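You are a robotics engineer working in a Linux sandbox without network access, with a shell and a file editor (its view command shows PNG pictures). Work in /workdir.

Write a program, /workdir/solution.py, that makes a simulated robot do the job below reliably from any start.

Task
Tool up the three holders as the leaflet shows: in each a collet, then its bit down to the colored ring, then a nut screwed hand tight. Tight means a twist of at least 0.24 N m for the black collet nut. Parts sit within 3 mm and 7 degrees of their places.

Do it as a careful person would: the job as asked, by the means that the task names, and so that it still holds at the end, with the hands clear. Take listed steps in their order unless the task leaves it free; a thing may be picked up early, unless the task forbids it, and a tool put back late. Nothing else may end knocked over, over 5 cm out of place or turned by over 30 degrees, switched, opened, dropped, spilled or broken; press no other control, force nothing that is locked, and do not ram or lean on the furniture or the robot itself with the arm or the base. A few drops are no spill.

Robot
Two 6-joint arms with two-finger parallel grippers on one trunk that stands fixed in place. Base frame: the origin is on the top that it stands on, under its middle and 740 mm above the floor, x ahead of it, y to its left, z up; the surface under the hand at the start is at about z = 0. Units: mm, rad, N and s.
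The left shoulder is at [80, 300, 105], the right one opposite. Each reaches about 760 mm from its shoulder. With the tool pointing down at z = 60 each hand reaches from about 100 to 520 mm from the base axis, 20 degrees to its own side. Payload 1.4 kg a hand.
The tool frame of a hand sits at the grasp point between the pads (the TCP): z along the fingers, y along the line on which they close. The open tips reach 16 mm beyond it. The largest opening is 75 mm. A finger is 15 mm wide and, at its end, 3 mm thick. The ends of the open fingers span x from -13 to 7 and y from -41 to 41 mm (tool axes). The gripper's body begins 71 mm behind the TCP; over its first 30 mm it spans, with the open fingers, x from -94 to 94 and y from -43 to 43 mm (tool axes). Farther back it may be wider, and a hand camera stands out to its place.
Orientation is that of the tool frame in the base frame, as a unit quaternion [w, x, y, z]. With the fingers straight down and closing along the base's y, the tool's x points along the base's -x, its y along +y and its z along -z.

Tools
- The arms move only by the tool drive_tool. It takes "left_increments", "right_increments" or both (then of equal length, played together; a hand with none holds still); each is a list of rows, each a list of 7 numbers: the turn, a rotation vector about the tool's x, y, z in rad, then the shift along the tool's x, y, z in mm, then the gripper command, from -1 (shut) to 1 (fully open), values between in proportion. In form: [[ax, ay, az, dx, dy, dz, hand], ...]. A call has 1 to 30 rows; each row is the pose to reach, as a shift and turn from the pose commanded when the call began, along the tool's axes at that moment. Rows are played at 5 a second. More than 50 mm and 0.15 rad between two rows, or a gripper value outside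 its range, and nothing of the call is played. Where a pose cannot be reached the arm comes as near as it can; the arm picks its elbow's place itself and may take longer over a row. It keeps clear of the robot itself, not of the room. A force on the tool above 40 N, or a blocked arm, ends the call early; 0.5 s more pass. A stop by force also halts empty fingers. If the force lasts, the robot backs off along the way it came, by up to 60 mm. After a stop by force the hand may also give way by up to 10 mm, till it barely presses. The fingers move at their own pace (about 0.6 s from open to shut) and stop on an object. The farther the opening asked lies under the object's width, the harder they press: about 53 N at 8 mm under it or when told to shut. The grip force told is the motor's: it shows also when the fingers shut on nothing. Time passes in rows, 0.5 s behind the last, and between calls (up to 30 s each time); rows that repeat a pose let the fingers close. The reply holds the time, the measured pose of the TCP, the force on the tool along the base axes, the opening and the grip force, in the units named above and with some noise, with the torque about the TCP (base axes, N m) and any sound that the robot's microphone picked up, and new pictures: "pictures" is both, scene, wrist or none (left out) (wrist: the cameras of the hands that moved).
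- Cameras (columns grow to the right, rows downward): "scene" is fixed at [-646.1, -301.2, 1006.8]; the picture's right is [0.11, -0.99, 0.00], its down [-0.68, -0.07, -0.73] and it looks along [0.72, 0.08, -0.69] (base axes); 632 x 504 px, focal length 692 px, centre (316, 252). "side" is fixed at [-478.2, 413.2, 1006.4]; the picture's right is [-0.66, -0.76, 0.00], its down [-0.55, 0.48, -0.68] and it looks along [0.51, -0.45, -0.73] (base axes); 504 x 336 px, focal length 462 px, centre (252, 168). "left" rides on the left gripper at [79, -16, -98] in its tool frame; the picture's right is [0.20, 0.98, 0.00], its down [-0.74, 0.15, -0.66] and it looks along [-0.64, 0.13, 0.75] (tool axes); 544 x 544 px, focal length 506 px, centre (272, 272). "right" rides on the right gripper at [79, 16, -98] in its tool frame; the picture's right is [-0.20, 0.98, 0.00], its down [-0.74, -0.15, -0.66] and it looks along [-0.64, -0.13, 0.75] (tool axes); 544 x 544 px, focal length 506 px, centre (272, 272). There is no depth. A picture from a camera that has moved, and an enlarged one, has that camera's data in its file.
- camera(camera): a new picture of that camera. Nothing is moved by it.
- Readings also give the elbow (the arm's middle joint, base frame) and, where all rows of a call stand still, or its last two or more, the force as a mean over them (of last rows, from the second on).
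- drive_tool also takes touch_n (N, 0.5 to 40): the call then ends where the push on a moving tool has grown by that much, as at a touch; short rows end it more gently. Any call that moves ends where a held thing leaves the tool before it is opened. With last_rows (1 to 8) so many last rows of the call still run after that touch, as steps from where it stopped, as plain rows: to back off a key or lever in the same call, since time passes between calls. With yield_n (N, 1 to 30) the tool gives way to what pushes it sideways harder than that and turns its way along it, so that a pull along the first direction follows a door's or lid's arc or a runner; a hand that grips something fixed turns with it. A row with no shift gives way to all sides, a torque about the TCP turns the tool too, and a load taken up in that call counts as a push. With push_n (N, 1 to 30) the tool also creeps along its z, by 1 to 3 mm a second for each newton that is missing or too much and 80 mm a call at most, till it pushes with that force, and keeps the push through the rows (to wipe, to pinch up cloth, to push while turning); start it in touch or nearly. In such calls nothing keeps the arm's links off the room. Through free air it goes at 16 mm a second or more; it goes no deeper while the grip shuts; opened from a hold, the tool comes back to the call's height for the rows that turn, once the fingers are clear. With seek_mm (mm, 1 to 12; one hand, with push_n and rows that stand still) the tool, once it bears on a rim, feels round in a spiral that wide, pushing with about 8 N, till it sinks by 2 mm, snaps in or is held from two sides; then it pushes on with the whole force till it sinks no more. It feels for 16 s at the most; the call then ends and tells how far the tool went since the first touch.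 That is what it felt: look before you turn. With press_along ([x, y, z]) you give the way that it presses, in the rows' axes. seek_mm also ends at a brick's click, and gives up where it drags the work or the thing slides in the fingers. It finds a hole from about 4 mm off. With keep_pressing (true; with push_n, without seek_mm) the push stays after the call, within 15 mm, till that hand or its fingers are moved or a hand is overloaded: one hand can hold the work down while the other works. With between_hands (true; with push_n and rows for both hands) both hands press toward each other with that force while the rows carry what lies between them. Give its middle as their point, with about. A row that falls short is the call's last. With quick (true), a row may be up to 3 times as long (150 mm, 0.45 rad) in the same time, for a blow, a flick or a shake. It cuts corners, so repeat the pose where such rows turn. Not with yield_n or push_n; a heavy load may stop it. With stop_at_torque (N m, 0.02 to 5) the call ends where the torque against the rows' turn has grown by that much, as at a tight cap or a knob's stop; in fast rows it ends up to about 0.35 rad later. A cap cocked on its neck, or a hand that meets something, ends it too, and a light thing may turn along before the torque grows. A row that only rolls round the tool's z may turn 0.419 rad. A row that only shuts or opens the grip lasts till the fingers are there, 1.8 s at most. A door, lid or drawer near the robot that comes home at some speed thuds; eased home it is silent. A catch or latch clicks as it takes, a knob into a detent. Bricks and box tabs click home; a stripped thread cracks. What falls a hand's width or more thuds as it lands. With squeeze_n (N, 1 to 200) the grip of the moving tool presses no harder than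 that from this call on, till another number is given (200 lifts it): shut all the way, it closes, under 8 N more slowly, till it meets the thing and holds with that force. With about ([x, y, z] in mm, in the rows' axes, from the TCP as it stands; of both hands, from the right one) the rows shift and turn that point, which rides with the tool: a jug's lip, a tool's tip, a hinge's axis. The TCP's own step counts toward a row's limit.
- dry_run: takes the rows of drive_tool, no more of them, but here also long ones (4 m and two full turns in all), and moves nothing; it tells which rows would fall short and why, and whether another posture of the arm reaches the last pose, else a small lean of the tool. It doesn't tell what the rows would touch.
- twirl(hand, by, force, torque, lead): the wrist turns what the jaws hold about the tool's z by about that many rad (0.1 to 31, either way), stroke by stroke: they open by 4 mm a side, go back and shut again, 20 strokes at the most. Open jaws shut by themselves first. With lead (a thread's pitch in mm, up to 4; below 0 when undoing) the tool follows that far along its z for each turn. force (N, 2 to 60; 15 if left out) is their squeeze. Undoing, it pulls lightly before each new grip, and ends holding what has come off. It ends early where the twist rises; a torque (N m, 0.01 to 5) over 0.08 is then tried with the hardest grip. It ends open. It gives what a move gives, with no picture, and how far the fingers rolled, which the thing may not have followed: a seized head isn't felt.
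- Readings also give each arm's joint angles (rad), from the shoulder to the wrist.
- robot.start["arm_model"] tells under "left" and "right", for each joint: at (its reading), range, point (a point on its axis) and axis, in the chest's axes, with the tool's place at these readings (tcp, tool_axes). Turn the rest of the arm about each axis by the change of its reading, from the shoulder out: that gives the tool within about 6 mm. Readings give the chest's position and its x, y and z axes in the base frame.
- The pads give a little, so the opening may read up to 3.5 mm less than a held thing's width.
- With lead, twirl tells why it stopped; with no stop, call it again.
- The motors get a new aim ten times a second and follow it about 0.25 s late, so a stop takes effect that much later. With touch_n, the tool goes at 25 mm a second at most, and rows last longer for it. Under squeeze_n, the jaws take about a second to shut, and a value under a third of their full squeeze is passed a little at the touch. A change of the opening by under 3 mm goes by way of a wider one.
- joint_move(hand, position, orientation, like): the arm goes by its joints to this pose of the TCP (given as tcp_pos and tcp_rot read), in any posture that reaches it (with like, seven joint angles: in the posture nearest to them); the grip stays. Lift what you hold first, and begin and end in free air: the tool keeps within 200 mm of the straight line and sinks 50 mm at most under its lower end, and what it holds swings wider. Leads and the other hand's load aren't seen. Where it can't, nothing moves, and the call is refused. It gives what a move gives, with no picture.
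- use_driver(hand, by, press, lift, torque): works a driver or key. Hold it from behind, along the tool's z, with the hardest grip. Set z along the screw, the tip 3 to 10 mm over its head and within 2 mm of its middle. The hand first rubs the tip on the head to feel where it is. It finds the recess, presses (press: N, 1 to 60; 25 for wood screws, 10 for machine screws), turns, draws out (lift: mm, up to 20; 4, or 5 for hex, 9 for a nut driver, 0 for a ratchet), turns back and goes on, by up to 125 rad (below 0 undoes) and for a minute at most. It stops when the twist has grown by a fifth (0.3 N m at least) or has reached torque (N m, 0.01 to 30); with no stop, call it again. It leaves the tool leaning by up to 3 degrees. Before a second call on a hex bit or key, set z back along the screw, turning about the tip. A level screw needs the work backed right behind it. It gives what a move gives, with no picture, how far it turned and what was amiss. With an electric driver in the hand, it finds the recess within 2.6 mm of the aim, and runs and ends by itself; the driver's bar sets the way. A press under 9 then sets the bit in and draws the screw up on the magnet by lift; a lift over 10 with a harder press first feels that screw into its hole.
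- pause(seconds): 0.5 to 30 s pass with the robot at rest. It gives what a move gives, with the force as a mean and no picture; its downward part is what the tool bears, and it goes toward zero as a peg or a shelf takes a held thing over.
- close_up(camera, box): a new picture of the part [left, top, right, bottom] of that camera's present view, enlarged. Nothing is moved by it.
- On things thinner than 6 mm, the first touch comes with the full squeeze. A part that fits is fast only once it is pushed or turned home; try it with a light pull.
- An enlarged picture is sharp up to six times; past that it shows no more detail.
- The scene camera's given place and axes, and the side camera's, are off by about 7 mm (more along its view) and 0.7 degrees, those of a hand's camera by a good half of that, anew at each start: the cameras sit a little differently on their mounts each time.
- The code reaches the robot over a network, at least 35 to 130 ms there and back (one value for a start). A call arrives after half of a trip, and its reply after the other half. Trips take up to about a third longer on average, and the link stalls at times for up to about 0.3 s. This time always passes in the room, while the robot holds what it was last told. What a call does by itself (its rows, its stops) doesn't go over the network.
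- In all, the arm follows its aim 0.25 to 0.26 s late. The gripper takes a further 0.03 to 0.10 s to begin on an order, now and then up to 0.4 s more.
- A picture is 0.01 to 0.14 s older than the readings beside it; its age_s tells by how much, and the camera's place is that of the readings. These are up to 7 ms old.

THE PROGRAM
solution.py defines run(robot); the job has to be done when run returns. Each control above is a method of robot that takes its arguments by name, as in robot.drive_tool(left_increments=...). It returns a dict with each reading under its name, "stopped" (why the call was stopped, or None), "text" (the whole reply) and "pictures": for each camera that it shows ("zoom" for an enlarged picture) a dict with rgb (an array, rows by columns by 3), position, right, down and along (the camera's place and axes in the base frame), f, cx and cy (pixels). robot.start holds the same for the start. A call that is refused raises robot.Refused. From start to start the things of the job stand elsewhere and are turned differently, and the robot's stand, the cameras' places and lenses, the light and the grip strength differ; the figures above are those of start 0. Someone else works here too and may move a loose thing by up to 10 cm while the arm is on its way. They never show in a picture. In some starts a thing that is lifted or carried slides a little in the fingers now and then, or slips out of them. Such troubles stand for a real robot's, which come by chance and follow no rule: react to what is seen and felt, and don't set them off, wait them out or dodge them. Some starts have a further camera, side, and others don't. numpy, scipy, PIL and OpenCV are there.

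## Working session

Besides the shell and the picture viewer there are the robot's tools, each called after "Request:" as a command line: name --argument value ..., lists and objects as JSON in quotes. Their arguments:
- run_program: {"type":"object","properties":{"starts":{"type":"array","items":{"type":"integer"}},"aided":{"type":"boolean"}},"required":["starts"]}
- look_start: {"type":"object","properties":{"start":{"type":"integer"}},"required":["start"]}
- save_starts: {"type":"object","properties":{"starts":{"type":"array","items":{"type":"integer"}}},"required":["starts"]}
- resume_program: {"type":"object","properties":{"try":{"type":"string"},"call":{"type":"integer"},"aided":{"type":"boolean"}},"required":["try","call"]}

Start 0 reads:
time: 0.0
left_tcp_pos: [308.9, 292.9, 178.0]
left_tcp_rot: [0.25, -0.003, 0.968, -0.013]
left_force: [-0.4, -0.5, 0.3]
left_moment: [-0.01, 0.03, 0.01]
left_finger_gap: 74.9
left_finger_force: 0.1
left_joint angles: [0.012, -0.367, 0.0, 1.946, 1.056, 1.555, 0.023]
left_elbow: [-14.9, 300.9, 350.9]
right_tcp_pos: [399.9, -293.0, 123.6]
right_tcp_rot: [-0.002, 0.003, 1.0, 0.008]
right_force: [-0.5, 1.0, 0.0]
right_moment: [-0.02, 0.02, 0.0]
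right_finger_gap: 74.9
right_finger_force: 0.1
right_joint angles: [0.01, 0.443, 0.0, 1.288, 1.414, 1.555, 0.016]
right_elbow: [192.9, -299.0, 342.8]
chest position: [-0.1, -0.0, 105.0]
chest axes: [[1.0, 0.0, 0.0], [0.0, 1.0, 0.0], [0.0, 0.0, 1.0]]
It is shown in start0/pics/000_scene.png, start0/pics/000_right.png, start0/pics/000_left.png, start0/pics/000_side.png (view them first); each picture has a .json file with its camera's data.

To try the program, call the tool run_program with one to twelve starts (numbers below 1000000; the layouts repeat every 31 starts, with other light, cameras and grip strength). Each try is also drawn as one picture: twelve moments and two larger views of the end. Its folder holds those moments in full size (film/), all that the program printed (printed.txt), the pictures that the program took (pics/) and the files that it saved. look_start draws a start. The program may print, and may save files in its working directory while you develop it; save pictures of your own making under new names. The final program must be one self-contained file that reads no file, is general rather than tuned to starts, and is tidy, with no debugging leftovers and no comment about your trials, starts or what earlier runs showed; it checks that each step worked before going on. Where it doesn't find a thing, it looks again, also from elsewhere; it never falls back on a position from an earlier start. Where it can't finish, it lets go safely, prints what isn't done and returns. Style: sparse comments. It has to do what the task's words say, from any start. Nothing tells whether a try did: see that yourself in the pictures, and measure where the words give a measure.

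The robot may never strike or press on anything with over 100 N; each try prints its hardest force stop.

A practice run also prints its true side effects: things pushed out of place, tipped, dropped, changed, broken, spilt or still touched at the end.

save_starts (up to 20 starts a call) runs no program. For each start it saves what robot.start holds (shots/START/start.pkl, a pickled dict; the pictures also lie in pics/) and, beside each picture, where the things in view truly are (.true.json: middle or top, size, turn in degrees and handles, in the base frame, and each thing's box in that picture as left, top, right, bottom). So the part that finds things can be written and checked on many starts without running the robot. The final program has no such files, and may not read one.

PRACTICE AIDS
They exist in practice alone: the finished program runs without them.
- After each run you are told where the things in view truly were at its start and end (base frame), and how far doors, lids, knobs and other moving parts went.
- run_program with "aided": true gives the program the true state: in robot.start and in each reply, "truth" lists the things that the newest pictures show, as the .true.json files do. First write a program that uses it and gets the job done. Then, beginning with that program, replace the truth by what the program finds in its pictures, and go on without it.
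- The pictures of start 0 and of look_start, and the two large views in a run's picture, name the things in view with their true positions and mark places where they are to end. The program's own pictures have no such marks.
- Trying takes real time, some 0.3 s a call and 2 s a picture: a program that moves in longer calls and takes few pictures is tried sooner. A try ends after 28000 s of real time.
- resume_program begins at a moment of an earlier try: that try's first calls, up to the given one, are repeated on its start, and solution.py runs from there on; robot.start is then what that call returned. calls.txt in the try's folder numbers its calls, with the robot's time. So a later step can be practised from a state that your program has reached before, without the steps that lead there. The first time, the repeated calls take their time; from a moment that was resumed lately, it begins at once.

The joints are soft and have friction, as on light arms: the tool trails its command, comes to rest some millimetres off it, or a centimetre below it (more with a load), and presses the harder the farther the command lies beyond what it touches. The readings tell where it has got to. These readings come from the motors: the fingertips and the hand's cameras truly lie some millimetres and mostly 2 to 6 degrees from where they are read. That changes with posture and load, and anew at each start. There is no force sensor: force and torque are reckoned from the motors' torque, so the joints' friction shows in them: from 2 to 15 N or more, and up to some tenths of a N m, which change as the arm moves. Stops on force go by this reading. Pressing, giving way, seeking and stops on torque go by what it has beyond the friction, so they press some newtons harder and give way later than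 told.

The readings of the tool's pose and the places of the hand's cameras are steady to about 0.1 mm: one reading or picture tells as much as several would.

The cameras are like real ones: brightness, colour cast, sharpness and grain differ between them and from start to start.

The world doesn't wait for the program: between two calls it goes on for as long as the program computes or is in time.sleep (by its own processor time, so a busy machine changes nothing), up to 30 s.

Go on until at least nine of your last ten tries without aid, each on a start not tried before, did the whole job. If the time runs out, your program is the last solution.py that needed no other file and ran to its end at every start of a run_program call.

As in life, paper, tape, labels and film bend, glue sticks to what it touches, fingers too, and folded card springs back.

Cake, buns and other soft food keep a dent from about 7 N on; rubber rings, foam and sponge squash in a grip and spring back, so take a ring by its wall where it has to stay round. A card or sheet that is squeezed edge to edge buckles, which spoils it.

```bash
cd /workdir; ls -laR . | head -50; cat start0/pics/*.json; nproc; free -g; python3 -c "import numpy, scipy, cv2, PIL; print(numpy.__version__, scipy.__version__, cv2.__version__, PIL.__version__)"; python3 --version
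```

```text
.:
total 16
drwxr-xr-x  4 agent agent 4096 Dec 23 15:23 .
drwxr-xr-x 22 root  root  4096 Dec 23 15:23 ..
drwxr-xr-x  2 agent agent 4096 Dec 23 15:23 pics
drwxr-xr-x  3 agent agent 4096 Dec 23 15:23 start0

./pics:
total 8
drwxr-xr-x 2 agent agent 4096 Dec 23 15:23 .
drwxr-xr-x 4 agent agent 4096 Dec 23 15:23 ..

./start0:
total 12
drwxr-xr-x 3 agent agent 4096 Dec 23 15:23 .
drwxr-xr-x 4 agent agent 4096 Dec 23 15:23 ..
drwxr-xr-x 2 agent agent 4096 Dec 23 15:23 pics

./start0/pics:
total 1476
drwxr-xr-x 2 agent agent   4096 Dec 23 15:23 .
drwxr-xr-x 3 agent agent   4096 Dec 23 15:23 ..
-rw-r--r-- 1 agent agent    196 Jan  1  1970 000_left.json
-rw-r--r-- 1 agent agent 320528 Jan  1  1970 000_left.png
-rw-r--r-- 1 agent agent    197 Jan  1  1970 000_right.json
-rw-r--r-- 1 agent agent 410762 Jan  1  1970 000_right.png
-rw-r--r-- 1 agent agent    197 Jan  1  1970 000_scene.json
-rw-r--r-- 1 agent agent 468140 Jan  1  1970 000_scene.png
-rw-r--r-- 1 agent agent    197 Jan  1  1970 000_side.json
-rw-r--r-- 1 agent agent 276146 Jan  1  1970 000_side.png
{"position": [192.8, 278.5, 226.3], "right": [-0.1768, 0.9763, -0.1248], "down": [0.3286, 0.1781, 0.9276], "along": [0.9277, 0.1231, -0.3523], "f": 505.9, "cx": 272.0, "cy": 272.0, "age_s": 0.034}{"position": [322.1, -278.2, 221.2], "right": [0.2081, 0.9781, 0.0133], "down": [0.7412, -0.1665, 0.6503], "along": [0.6383, -0.1255, -0.7595], "f": 505.9, "cx": 272.0, "cy": 272.0, "age_s": 0.043}{"position": [-646.1, -301.2, 1006.8], "right": [0.1083, -0.9941, 0.0], "down": [-0.6826, -0.0744, -0.727], "along": [0.7227, 0.0787, -0.6867], "f": 692.4, "cx": 316.0, "cy": 252.0, "age_s": 0.044}{"position": [-478.2, 413.2, 1006.4], "right": [-0.6558, -0.755, 0.0], "down": [-0.5531, 0.4805, -0.6806], "along": [0.5138, -0.4463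, -0.7327], "f": 461.6, "cx": 252.0, "cy": 168.0, "age_s": 0.035}2
               total        used        free      shared  buff/cache   available
Mem:               3           0           3           0           0           3
Swap:              0           0           0
2.3.5 1.16.1 4.12.0 12.3.0
Python 3.13.15
```

View /workdir/start0/pics/000_scene.png

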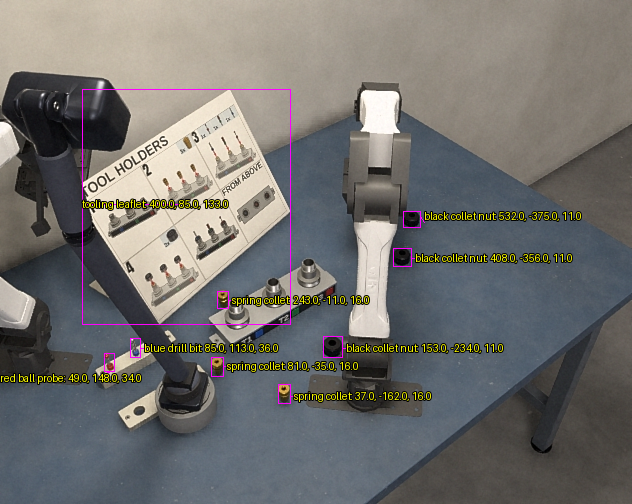

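View /workdir/start0/pics/000_right.png

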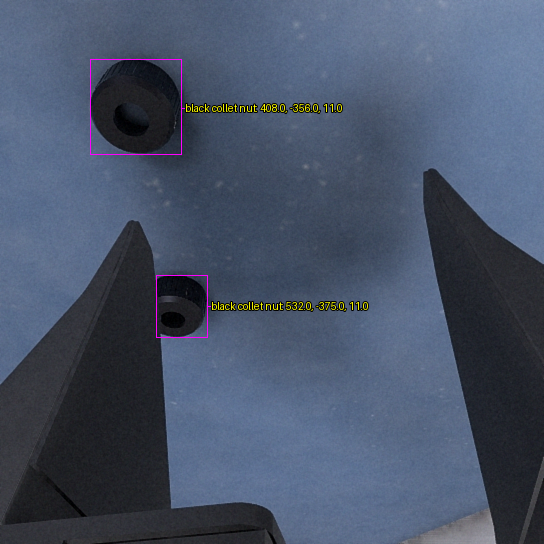

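View /workdir/start0/pics/000_left.png

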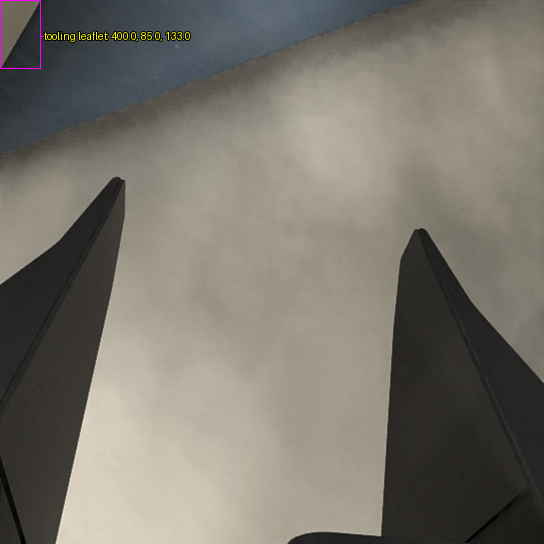

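View /workdir/start0/pics/000_side.png

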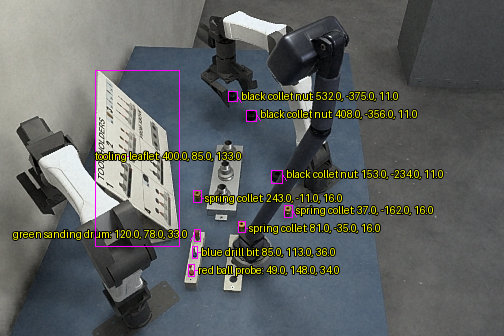

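Request:
save_starts --starts '[0,1,2,3,4,5,6,7,8,9,10,11,12,13,14,15]'

```text
shots/0: start.pkl, pics/000_scene.true.json, pics/000_right.true.json, pics/000_left.true.json, pics/000_side.true.json
shots/1: start.pkl, pics/000_scene.true.json, pics/000_right.true.json, pics/000_left.true.json, pics/000_side.true.json
start 2: the simulator could not run this start; take another
shots/3: start.pkl, pics/000_scene.true.json, pics/000_right.true.json, pics/000_left.true.json, pics/000_side.true.json
start 4: the simulator could not run this start; take another
shots/5: start.pkl, pics/000_scene.true.json, pics/000_right.true.json, pics/000_left.true.json, pics/000_side.true.json
shots/6: start.pkl, pics/000_scene.true.json, pics/000_right.true.json, pics/000_left.true.json, pics/000_side.true.json
shots/7: start.pkl, pics/000_scene.true.json, pics/000_right.true.json, pics/000_left.true.json, pics/000_side.true.json
shots/8: start.pkl, pics/000_scene.true.json, pics/000_right.true.json, pics/000_left.true.json, pics/000_side.true.json
shots/9: start.pkl, pics/000_scene.true.json, pics/000_right.true.json, pics/000_left.true.json, pics/000_side.true.json
shots/10: start.pkl, pics/000_scene.true.json, pics/000_right.true.json, pics/000_left.true.json, pics/000_side.true.json
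shots/11: start.pkl, pics/000_scene.true.json, pics/000_right.true.json, pics/000_left.true.json, pics/000_side.true.json
shots/12: start.pkl, pics/000_scene.true.json, pics/000_right.true.json, pics/000_left.true.json, pics/000_side.true.json
shots/13: start.pkl, pics/000_scene.true.json, pics/000_right.true.json, pics/000_left.true.json, pics/000_side.true.json
shots/14: start.pkl, pics/000_scene.true.json, pics/000_right.true.json, pics/000_left.true.json, pics/000_side.true.json
shots/15: start.pkl, pics/000_scene.true.json, pics/000_right.true.json, pics/000_left.true.json, pics/000_side.true.json
```

```bash
cd /workdir; ls -R shots/0; cat shots/0/pics/000_scene.true.json; echo; cat shots/0/pics/000_side.true.json; python3 -c "
import pickle
d=pickle.load(open('shots/0/start.pkl','rb'))
for k,v in d.items():
    if k=='pictures':
        for c,p in v.items(): print(c,{a:(b if a!='rgb' else b.shape) for a,b in p.items()})
    else: print(k,':',v)
"
```

```text
shots/0:
pics
start.pkl

shots/0/pics:
000_left.json
000_left.png
000_left.true.json
000_right.json
000_right.png
000_right.true.json
000_scene.json
000_scene.png
000_scene.true.json
000_side.json
000_side.png
000_side.true.json
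{"time_s": 0.0, "things": [{"name": "spring collet", "centre": [81.0, -35.0, 16.0], "size": [21.0, 20.0, 31.0], "yaw": -91.0, "tilt": 0, "foot_top_z": [0.0, 31.0], "box": [211, 357, 223, 376]}, {"name": "spring collet", "centre": [37.0, -162.0, 16.0], "size": [21.0, 20.0, 31.0], "yaw": 28.0, "tilt": 0, "foot_top_z": [0.0, 31.0], "box": [278, 384, 290, 403]}, {"name": "spring collet", "centre": [243.0, -11.0, 16.0], "size": [21.0, 20.0, 31.0], "yaw": 99.0, "tilt": 0, "foot_top_z": [0.0, 31.0], "box": [217, 291, 228, 308]}, {"name": "blue drill bit", "centre": [85.0, 113.0, 36.0], "size": [12.0, 12.0, 68.0], "yaw": -45.0, "tilt": 0, "foot_top_z": [2.0, 70.0], "box": [130, 338, 140, 357]}, {"name": "green sanding drum", "centre": [120.0, 78.0, 33.0], "size": [12.0, 12.0, 62.0], "yaw": -45.0, "tilt": 0, "foot_top_z": [2.0, 64.0]}, {"name": "red ball probe", "centre": [49.0, 148.0, 34.0], "size": [12.0, 12.0, 64.0], "yaw": -45.0, "tilt": 0, "foot_top_z": [2.0, 66.0], "box": [104, 353, 114, 371]}, {"name": "black collet nut", "centre": [532.0, -375.0, 11.0], "size": [35.0, 35.0, 21.0], "yaw": -38.0, "tilt": 0, "foot_top_z": [0.0, 21.0], "box": [403, 211, 420, 227]}, {"name": "black collet nut", "centre": [408.0, -356.0, 11.0], "size": [35.0, 35.0, 21.0], "yaw": -9.0, "tilt": 0, "foot_top_z": [0.0, 21.0], "box": [393, 248, 411, 266]}, {"name": "black collet nut", "centre": [153.0, -234.0, 11.0], "size": [35.0, 35.0, 21.0], "yaw": -19.0, "tilt": 0, "foot_top_z": [0.0, 21.0], "box": [323, 336, 342, 357]}, {"name": "tooling leaflet", "centre": [400.0, 85.0, 133.0], "size": [420.0, 193.0, 265.0], "yaw": -29.0, "tilt": 0, "foot_top_z": [0.0, 265.0], "box": [82, 89, 290, 324]}]}
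{"time_s": 0.0, "things": [{"name": "spring collet", "centre": [81.0, -35.0, 16.0], "size": [21.0, 20.0, 31.0], "yaw": -91.0, "tilt": 0, "foot_top_z": [0.0, 31.0], "box": [238, 221, 245, 232]}, {"name": "spring collet", "centre": [37.0, -162.0, 16.0], "size": [21.0, 20.0, 31.0], "yaw": 28.0, "tilt": 0, "foot_top_z": [0.0, 31.0], "box": [284, 205, 292, 217]}, {"name": "spring collet", "centre": [243.0, -11.0, 16.0], "size": [21.0, 20.0, 31.0], "yaw": 99.0, "tilt": 0, "foot_top_z": [0.0, 31.0], "box": [193, 190, 201, 202]}, {"name": "blue drill bit", "centre": [85.0, 113.0, 36.0], "size": [12.0, 12.0, 68.0], "yaw": -45.0, "tilt": 0, "foot_top_z": [2.0, 70.0], "box": [192, 246, 197, 258]}, {"name": "green sanding drum", "centre": [120.0, 78.0, 33.0], "size": [12.0, 12.0, 62.0], "yaw": -45.0, "tilt": 0, "foot_top_z": [2.0, 64.0], "box": [194, 229, 200, 241]}, {"name": "red ball probe", "centre": [49.0, 148.0, 34.0], "size": [12.0, 12.0, 64.0], "yaw": -45.0, "tilt": 0, "foot_top_z": [2.0, 66.0], "box": [188, 264, 194, 276]}, {"name": "black collet nut", "centre": [532.0, -375.0, 11.0], "size": [35.0, 35.0, 21.0], "yaw": -38.0, "tilt": 0, "foot_top_z": [0.0, 21.0], "box": [228, 91, 237, 101]}, {"name": "black collet nut", "centre": [408.0, -356.0, 11.0], "size": [35.0, 35.0, 21.0], "yaw": -9.0, "tilt": 0, "foot_top_z": [0.0, 21.0], "box": [246, 110, 256, 121]}, {"name": "black collet nut", "centre": [153.0, -234.0, 11.0], "size": [35.0, 35.0, 21.0], "yaw": -19.0, "tilt": 0, "foot_top_z": [0.0, 21.0], "box": [271, 170, 282, 183]}, {"name": "tooling leaflet", "centre": [400.0, 85.0, 133.0], "size": [420.0, 193.0, 265.0], "yaw": -29.0, "tilt": 0, "foot_top_z": [0.0, 265.0], "box": [95, 70, 179, 246]}]}stopped : None
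text : time: 0.0
left_tcp_pos: [308.9, 292.9, 178.0]
left_tcp_rot: [0.25, -0.003, 0.968, -0.013]
left_force: [-0.4, -0.5, 0.3]
left_moment: [-0.01, 0.03, 0.01]
left_finger_gap: 74.9
left_finger_force: 0.1
left_joint angles: [0.012, -0.367, 0.0, 1.946, 1.056, 1.555, 0.023]
left_elbow: [-14.9, 300.9, 350.9]
right_tcp_pos: [399.9, -293.0, 123.6]
right_tcp_rot: [-0.002, 0.003, 1.0, 0.008]
right_force: [-0.5, 1.0, 0.0]
right_moment: [-0.02, 0.02, 0.0]
right_finger_gap: 74.9
right_finger_force: 0.1
right_joint angles: [0.01, 0.443, 0.0, 1.288, 1.414, 1.555, 0.016]
right_elbow: [192.9, -299.0, 342.8]
chest position: [-0.1, -0.0, 105.0]
chest axes: [[1.0, 0.0, 0.0], [0.0, 1.0, 0.0], [0.0, 0.0, 1.0]]
time : 0.0
left_tcp_pos : [308.9, 292.9, 178.0]
left_tcp_rot : [0.25, -0.003, 0.968, -0.013]
left_force : [-0.4, -0.5, 0.3]
left_moment : [-0.01, 0.03, 0.01]
left_finger_gap : 74.9
left_finger_force : 0.1
left_joint angles : [0.012, -0.367, 0.0, 1.946, 1.056, 1.555, 0.023]
left_elbow : [-14.9, 300.9, 350.9]
right_tcp_pos : [399.9, -293.0, 123.6]
right_tcp_rot : [-0.002, 0.003, 1.0, 0.008]
right_force : [-0.5, 1.0, 0.0]
right_moment : [-0.02, 0.02, 0.0]
right_finger_gap : 74.9
right_finger_force : 0.1
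right_joint angles : [0.01, 0.443, 0.0, 1.288, 1.414, 1.555, 0.016]
right_elbow : [192.9, -299.0, 342.8]
chest position : [-0.1, -0.0, 105.0]
chest axes : [[1.0, 0.0, 0.0], [0.0, 1.0, 0.0], [0.0, 0.0, 1.0]]
scene {'position': array([-646.1, -301.2, 1006.8]), 'right': array([ 0.1083, -0.9941,  0.    ]), 'down': array([-0.6826, -0.0744, -0.727 ]), 'along': array([ 0.7227,  0.0787, -0.6867]), 'f': 692.4, 'cx': 316.0, 'cy': 252.0, 'age_s': 0.044, 'rgb': (504, 632, 3)}
right {'position': array([ 322.1, -278.2,  221.2]), 'right': array([0.2081, 0.9781, 0.0133]), 'down': array([ 0.7412, -0.1665,  0.6503]), 'along': array([ 0.6383, -0.1255, -0.7595]), 'f': 505.9, 'cx': 272.0, 'cy': 272.0, 'age_s': 0.043, 'rgb': (544, 544, 3)}
left {'position': array([192.8, 278.5, 226.3]), 'right': array([-0.1768,  0.9763, -0.1248]), 'down': array([0.3286, 0.1781, 0.9276]), 'along': array([ 0.9277,  0.1231, -0.3523]), 'f': 505.9, 'cx': 272.0, 'cy': 272.0, 'age_s': 0.034, 'rgb': (544, 544, 3)}
side {'position': array([-478.2,  413.2, 1006.4]), 'right': array([-0.6558, -0.755 ,  0.    ]), 'down': array([-0.5531,  0.4805, -0.6806]), 'along': array([ 0.5138, -0.4463, -0.7327]), 'f': 461.6, 'cx': 252.0, 'cy': 168.0, 'age_s': 0.035, 'rgb': (336, 504, 3)}
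arm_model : {'left': {'at': [0.01292, -0.36669, 0.0, 1.94534, 1.05627, 1.55422, 0.02321], 'range': [[-2.58309, 3.01942], [-1.53589, 2.05949], [0.0, 0.0], [0.03491, 3.05433], [-1.53589, 1.53589], [0.03491, 3.10669], [-2.05949, 2.05949]], 'point': [[60.0, 300.0, -40.9], [80.0, 299.7, 0.0], [80.0, 299.7, 0.0], [-14.6, 300.9, 246.5], [230.8, 297.8, 304.5], [301.2, 296.9, 259.0], [283.8, 296.5, 209.0]], 'axis': [[0.0, 0.0, -1.0], [0.013, 0.9999, 0.0], [0.0, 0.0, 0.0], [0.013, 0.9999, 0.0], [0.013, 0.9999, 0.0], [0.8743, -0.0113, 0.4852], [-0.4849, 0.0228, 0.8743]], 'slides': [False, False, False, False, False, False, False], 'tcp': [308.9, 293.0, 73.1], 'tool_axes': [[-0.8746, -0.0118, -0.4848], [0.0007, 0.9997, -0.0257], [0.4849, -0.0228, -0.8743]]}, 'right': {'at': [0.01082, 0.44349, 0.0, 1.28805, 1.41389, 1.55439, 0.01571], 'range': [[-2.58309, 3.01942], [-1.53589, 2.05949], [0.0, 0.0], [0.03491, 3.05433], [-1.53589, 1.53589], [0.03491, 3.10669], [-2.05949, 2.05949]], 'point': [[60.0, -300.0, -40.9], [80.0, -299.8, 0.0], [80.0, -299.8, 0.0], [193.3, -298.5, 238.5], [444.7, -295.8, 258.5], [483.9, -295.4, 184.4], [444.3, -295.3, 149.2]], 'axis': [[0.0, 0.0, 1.0], [-0.0108, 0.9999, 0.0], [0.0, 0.0, 0.0], [-0.0108, 0.9999, 0.0], [-0.0108, 0.9999, 0.0], [-0.9999, -0.0108, 0.0038], [-0.004, 0.0163, -0.9999]], 'slides': [False, False, False, False, False, False, False], 'tcp': [399.8, -292.9, 18.4], 'tool_axes': [[-1.0, 0.0049, 0.0041], [0.005, 0.9999, 0.0163], [-0.004, 0.0163, -0.9999]]}}
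```

Request:
save_starts --starts '[16,17,18,19,20,21,22,23,24,25,26,27,28,29,30,33,35]'

```text
shots/16: start.pkl, pics/000_scene.true.json, pics/000_right.true.json, pics/000_left.true.json, pics/000_side.true.json
shots/17: start.pkl, pics/000_scene.true.json, pics/000_right.true.json, pics/000_left.true.json, pics/000_side.true.json
shots/18: start.pkl, pics/000_scene.true.json, pics/000_right.true.json, pics/000_left.true.json, pics/000_side.true.json
shots/19: start.pkl, pics/000_scene.true.json, pics/000_right.true.json, pics/000_left.true.json, pics/000_side.true.json
shots/20: start.pkl, pics/000_scene.true.json, pics/000_right.true.json, pics/000_left.true.json, pics/000_side.true.json
shots/21: start.pkl, pics/000_scene.true.json, pics/000_right.true.json, pics/000_left.true.json, pics/000_side.true.json
shots/22: start.pkl, pics/000_scene.true.json, pics/000_right.true.json, pics/000_left.true.json, pics/000_side.true.json
shots/23: start.pkl, pics/000_scene.true.json, pics/000_right.true.json, pics/000_left.true.json, pics/000_side.true.json
shots/24: start.pkl, pics/000_scene.true.json, pics/000_right.true.json, pics/000_left.true.json, pics/000_side.true.json
shots/25: start.pkl, pics/000_scene.true.json, pics/000_right.true.json, pics/000_left.true.json, pics/000_side.true.json
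shots/26: start.pkl, pics/000_scene.true.json, pics/000_right.true.json, pics/000_left.true.json, pics/000_side.true.json
shots/27: start.pkl, pics/000_scene.true.json, pics/000_right.true.json, pics/000_left.true.json, pics/000_side.true.json
shots/28: start.pkl, pics/000_scene.true.json, pics/000_right.true.json, pics/000_left.true.json, pics/000_side.true.json
shots/29: start.pkl, pics/000_scene.true.json, pics/000_right.true.json, pics/000_left.true.json, pics/000_side.true.json
shots/30: start.pkl, pics/000_scene.true.json, pics/000_right.true.json, pics/000_left.true.json, pics/000_side.true.json
shots/33: start.pkl, pics/000_scene.true.json, pics/000_right.true.json, pics/000_left.true.json, pics/000_side.true.json
shots/35: start.pkl, pics/000_scene.true.json, pics/000_right.true.json, pics/000_left.true.json, pics/000_side.true.json
```

```bash
cd /workdir; mkdir -p v; cat > /tmp/sheet.py <<'E'
import pickle,glob,os,json,numpy as np,cv2
from PIL import Image,ImageDraw
ss=sorted(int(os.path.basename(p)) for p in glob.glob('shots/*'))
ims=[]
for s in ss:
    d=pickle.load(open(f'shots/{s}/start.pkl','rb'))
    im=Image.fromarray(d['pictures']['scene']['rgb']); ImageDraw.Draw(im).text((5,5),str(s),fill=(255,255,0))
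    ims.append(im)
    P=d['pictures']
    print(s,list(P),P['scene']['position'],P['scene']['f'],P['scene']['rgb'].shape,d['left_tcp_pos'],d['right_tcp_pos'])
for k in range(0,len(ims),6):
    W=Image.new('RGB',(632*3,504*2))
    for i,im in enumerate(ims[k:k+6]): W.paste(im,(632*(i%3),504*(i//3)))
    W.save(f'v/sheet{k//6}.png')
E
python3 /tmp/sheet.py
```

```text
0 ['scene', 'right', 'left', 'side'] [-646.1 -301.2 1006.8] 692.4 (504, 632, 3) [308.9, 292.9, 178.0] [399.9, -293.0, 123.6]
1 ['scene', 'right', 'left', 'side'] [-400.6 -134.5  635.5] 661.6 (504, 632, 3) [388.6, 219.7, 125.6] [399.2, -292.4, 122.9]
3 ['scene', 'right', 'left', 'side'] [-845.2  469.5 1116.8] 692.4 (504, 632, 3) [388.9, 219.0, 139.4] [399.5, -292.1, 122.6]
5 ['scene', 'right', 'left', 'side'] [-80.1 -10.2 632.5] 280.0 (504, 632, 3) [388.4, 216.7, 122.6] [400.7, -291.9, 122.1]
6 ['scene', 'right', 'left', 'side'] [ 907.2 -264.1  999.1] 589.6 (504, 632, 3) [239.7, 461.4, 116.0] [399.2, -292.5, 122.7]
7 ['scene', 'right', 'left', 'side'] [ 58.7 338.3 898.2] 637.6 (504, 632, 3) [309.0, 292.6, 132.8] [400.6, -292.6, 123.0]
8 ['scene', 'right', 'left', 'side'] [-515.4  395.3  850. ] 692.4 (504, 632, 3) [399.1, 291.5, 114.7] [400.1, -293.2, 122.1]
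9 ['scene', 'right', 'left', 'side'] [-778.    87.4 1495.7] 692.4 (504, 632, 3) [295.8, 372.9, 125.5] [399.9, -292.3, 122.2]
10 ['scene', 'right', 'left', 'side'] [ 614.8 -600.2  818.8] 570.1 (504, 632, 3) [390.6, 218.7, 128.8] [400.0, -293.5, 123.2]
11 ['scene', 'right', 'left', 'side'] [-64.1 271.  822.6] 576.0 (504, 632, 3) [390.3, 218.1, 122.4] [399.4, -293.1, 123.0]
12 ['scene', 'right', 'left', 'side'] [1070.1 -139.3  765.6] 488.3 (504, 632, 3) [295.7, 373.7, 121.4] [399.3, -293.2, 122.0]
13 ['scene', 'right', 'left', 'side'] [-1058.3   172.   1086.7] 692.4 (504, 632, 3) [309.6, 292.6, 179.0] [399.8, -291.8, 123.6]
14 ['scene', 'right', 'left', 'side'] [-178.2  277.6  817.4] 651.7 (504, 632, 3) [308.1, 293.5, 123.3] [398.7, -292.8, 122.6]
15 ['scene', 'right', 'left', 'side'] [ 957.8 -357.4  830.4] 521.4 (504, 632, 3) [399.3, 292.1, 118.0] [398.6, -293.3, 123.4]
16 ['scene', 'right', 'left', 'side'] [ 956.7 -481.1  704.9] 568.7 (504, 632, 3) [389.2, 218.6, 125.6] [398.8, -292.7, 122.7]
17 ['scene', 'right', 'left', 'side'] [-944.  -304.3 1122. ] 692.4 (504, 632, 3) [388.1, 217.0, 116.3] [399.3, -291.7, 123.0]
18 ['scene', 'right', 'left', 'side'] [1050.1 -675.6  733.2] 544.3 (504, 632, 3) [307.3, 293.3, 144.0] [400.4, -292.8, 122.5]
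19 ['scene', 'right', 'left', 'side'] [ 933.4 -280.9  996. ] 555.0 (504, 632, 3) [387.6, 219.3, 150.4] [399.4, -292.3, 123.3]
20 ['scene', 'right', 'left', 'side'] [-989.2  215.  1227.7] 692.4 (504, 632, 3) [307.2, 292.7, 124.9] [400.2, -293.2, 121.8]
21 ['scene', 'right', 'left', 'side'] [-920.7 -116.7 1346.7] 692.4 (504, 632, 3) [399.1, 292.5, 107.8] [398.7, -292.6, 122.0]
22 ['scene', 'right', 'left', 'side'] [ 840.6 -250.9  911.9] 550.3 (504, 632, 3) [389.5, 216.6, 110.9] [399.4, -292.1, 130.9]
23 ['scene', 'right', 'left', 'side'] [-1109.6  -139.9  1080.4] 692.4 (504, 632, 3) [307.9, 292.6, 144.3] [399.0, -291.6, 122.9]
24 ['scene', 'right', 'left', 'side'] [-297.2  434.1 1067.3] 692.4 (504, 632, 3) [399.1, 291.7, 115.8] [398.4, -292.0, 122.6]
25 ['scene', 'right', 'left', 'side'] [ 942.7 -377.2  873. ] 528.1 (504, 632, 3) [308.1, 293.2, 125.6] [399.4, -292.2, 125.4]
26 ['scene', 'right', 'left', 'side'] [ 493.2 -827.4  834.9] 587.4 (504, 632, 3) [388.8, 218.7, 134.1] [163.0, -534.5, 122.0]
27 ['scene', 'right', 'left', 'side'] [1183.6 -552.9 1140.2] 692.4 (504, 632, 3) [398.8, 292.4, 117.0] [400.0, -293.3, 123.1]
28 ['scene', 'right', 'left', 'side'] [1273.2 -688.2 1048.9] 692.4 (504, 632, 3) [308.0, 292.9, 119.9] [399.0, -292.6, 124.6]
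29 ['scene', 'right', 'left', 'side'] [ -78.4  582.9 1020.2] 692.4 (504, 632, 3) [387.6, 218.2, 131.6] [400.2, -292.2, 122.7]
30 ['scene', 'right', 'left', 'side'] [-339.1 -293.8  743.3] 688.3 (504, 632, 3) [389.0, 217.2, 131.8] [400.2, -293.5, 122.3]
33 ['scene', 'right', 'left', 'side'] [-272.8  321.5  636.1] 687.0 (504, 632, 3) [400.3, 292.4, 116.7] [398.9, -292.5, 123.5]
35 ['scene', 'right', 'left', 'side'] [-1114.   -101.9  1013.8] 692.4 (504, 632, 3) [399.8, 299.2, 120.8] [399.0, -293.0, 122.4]
```

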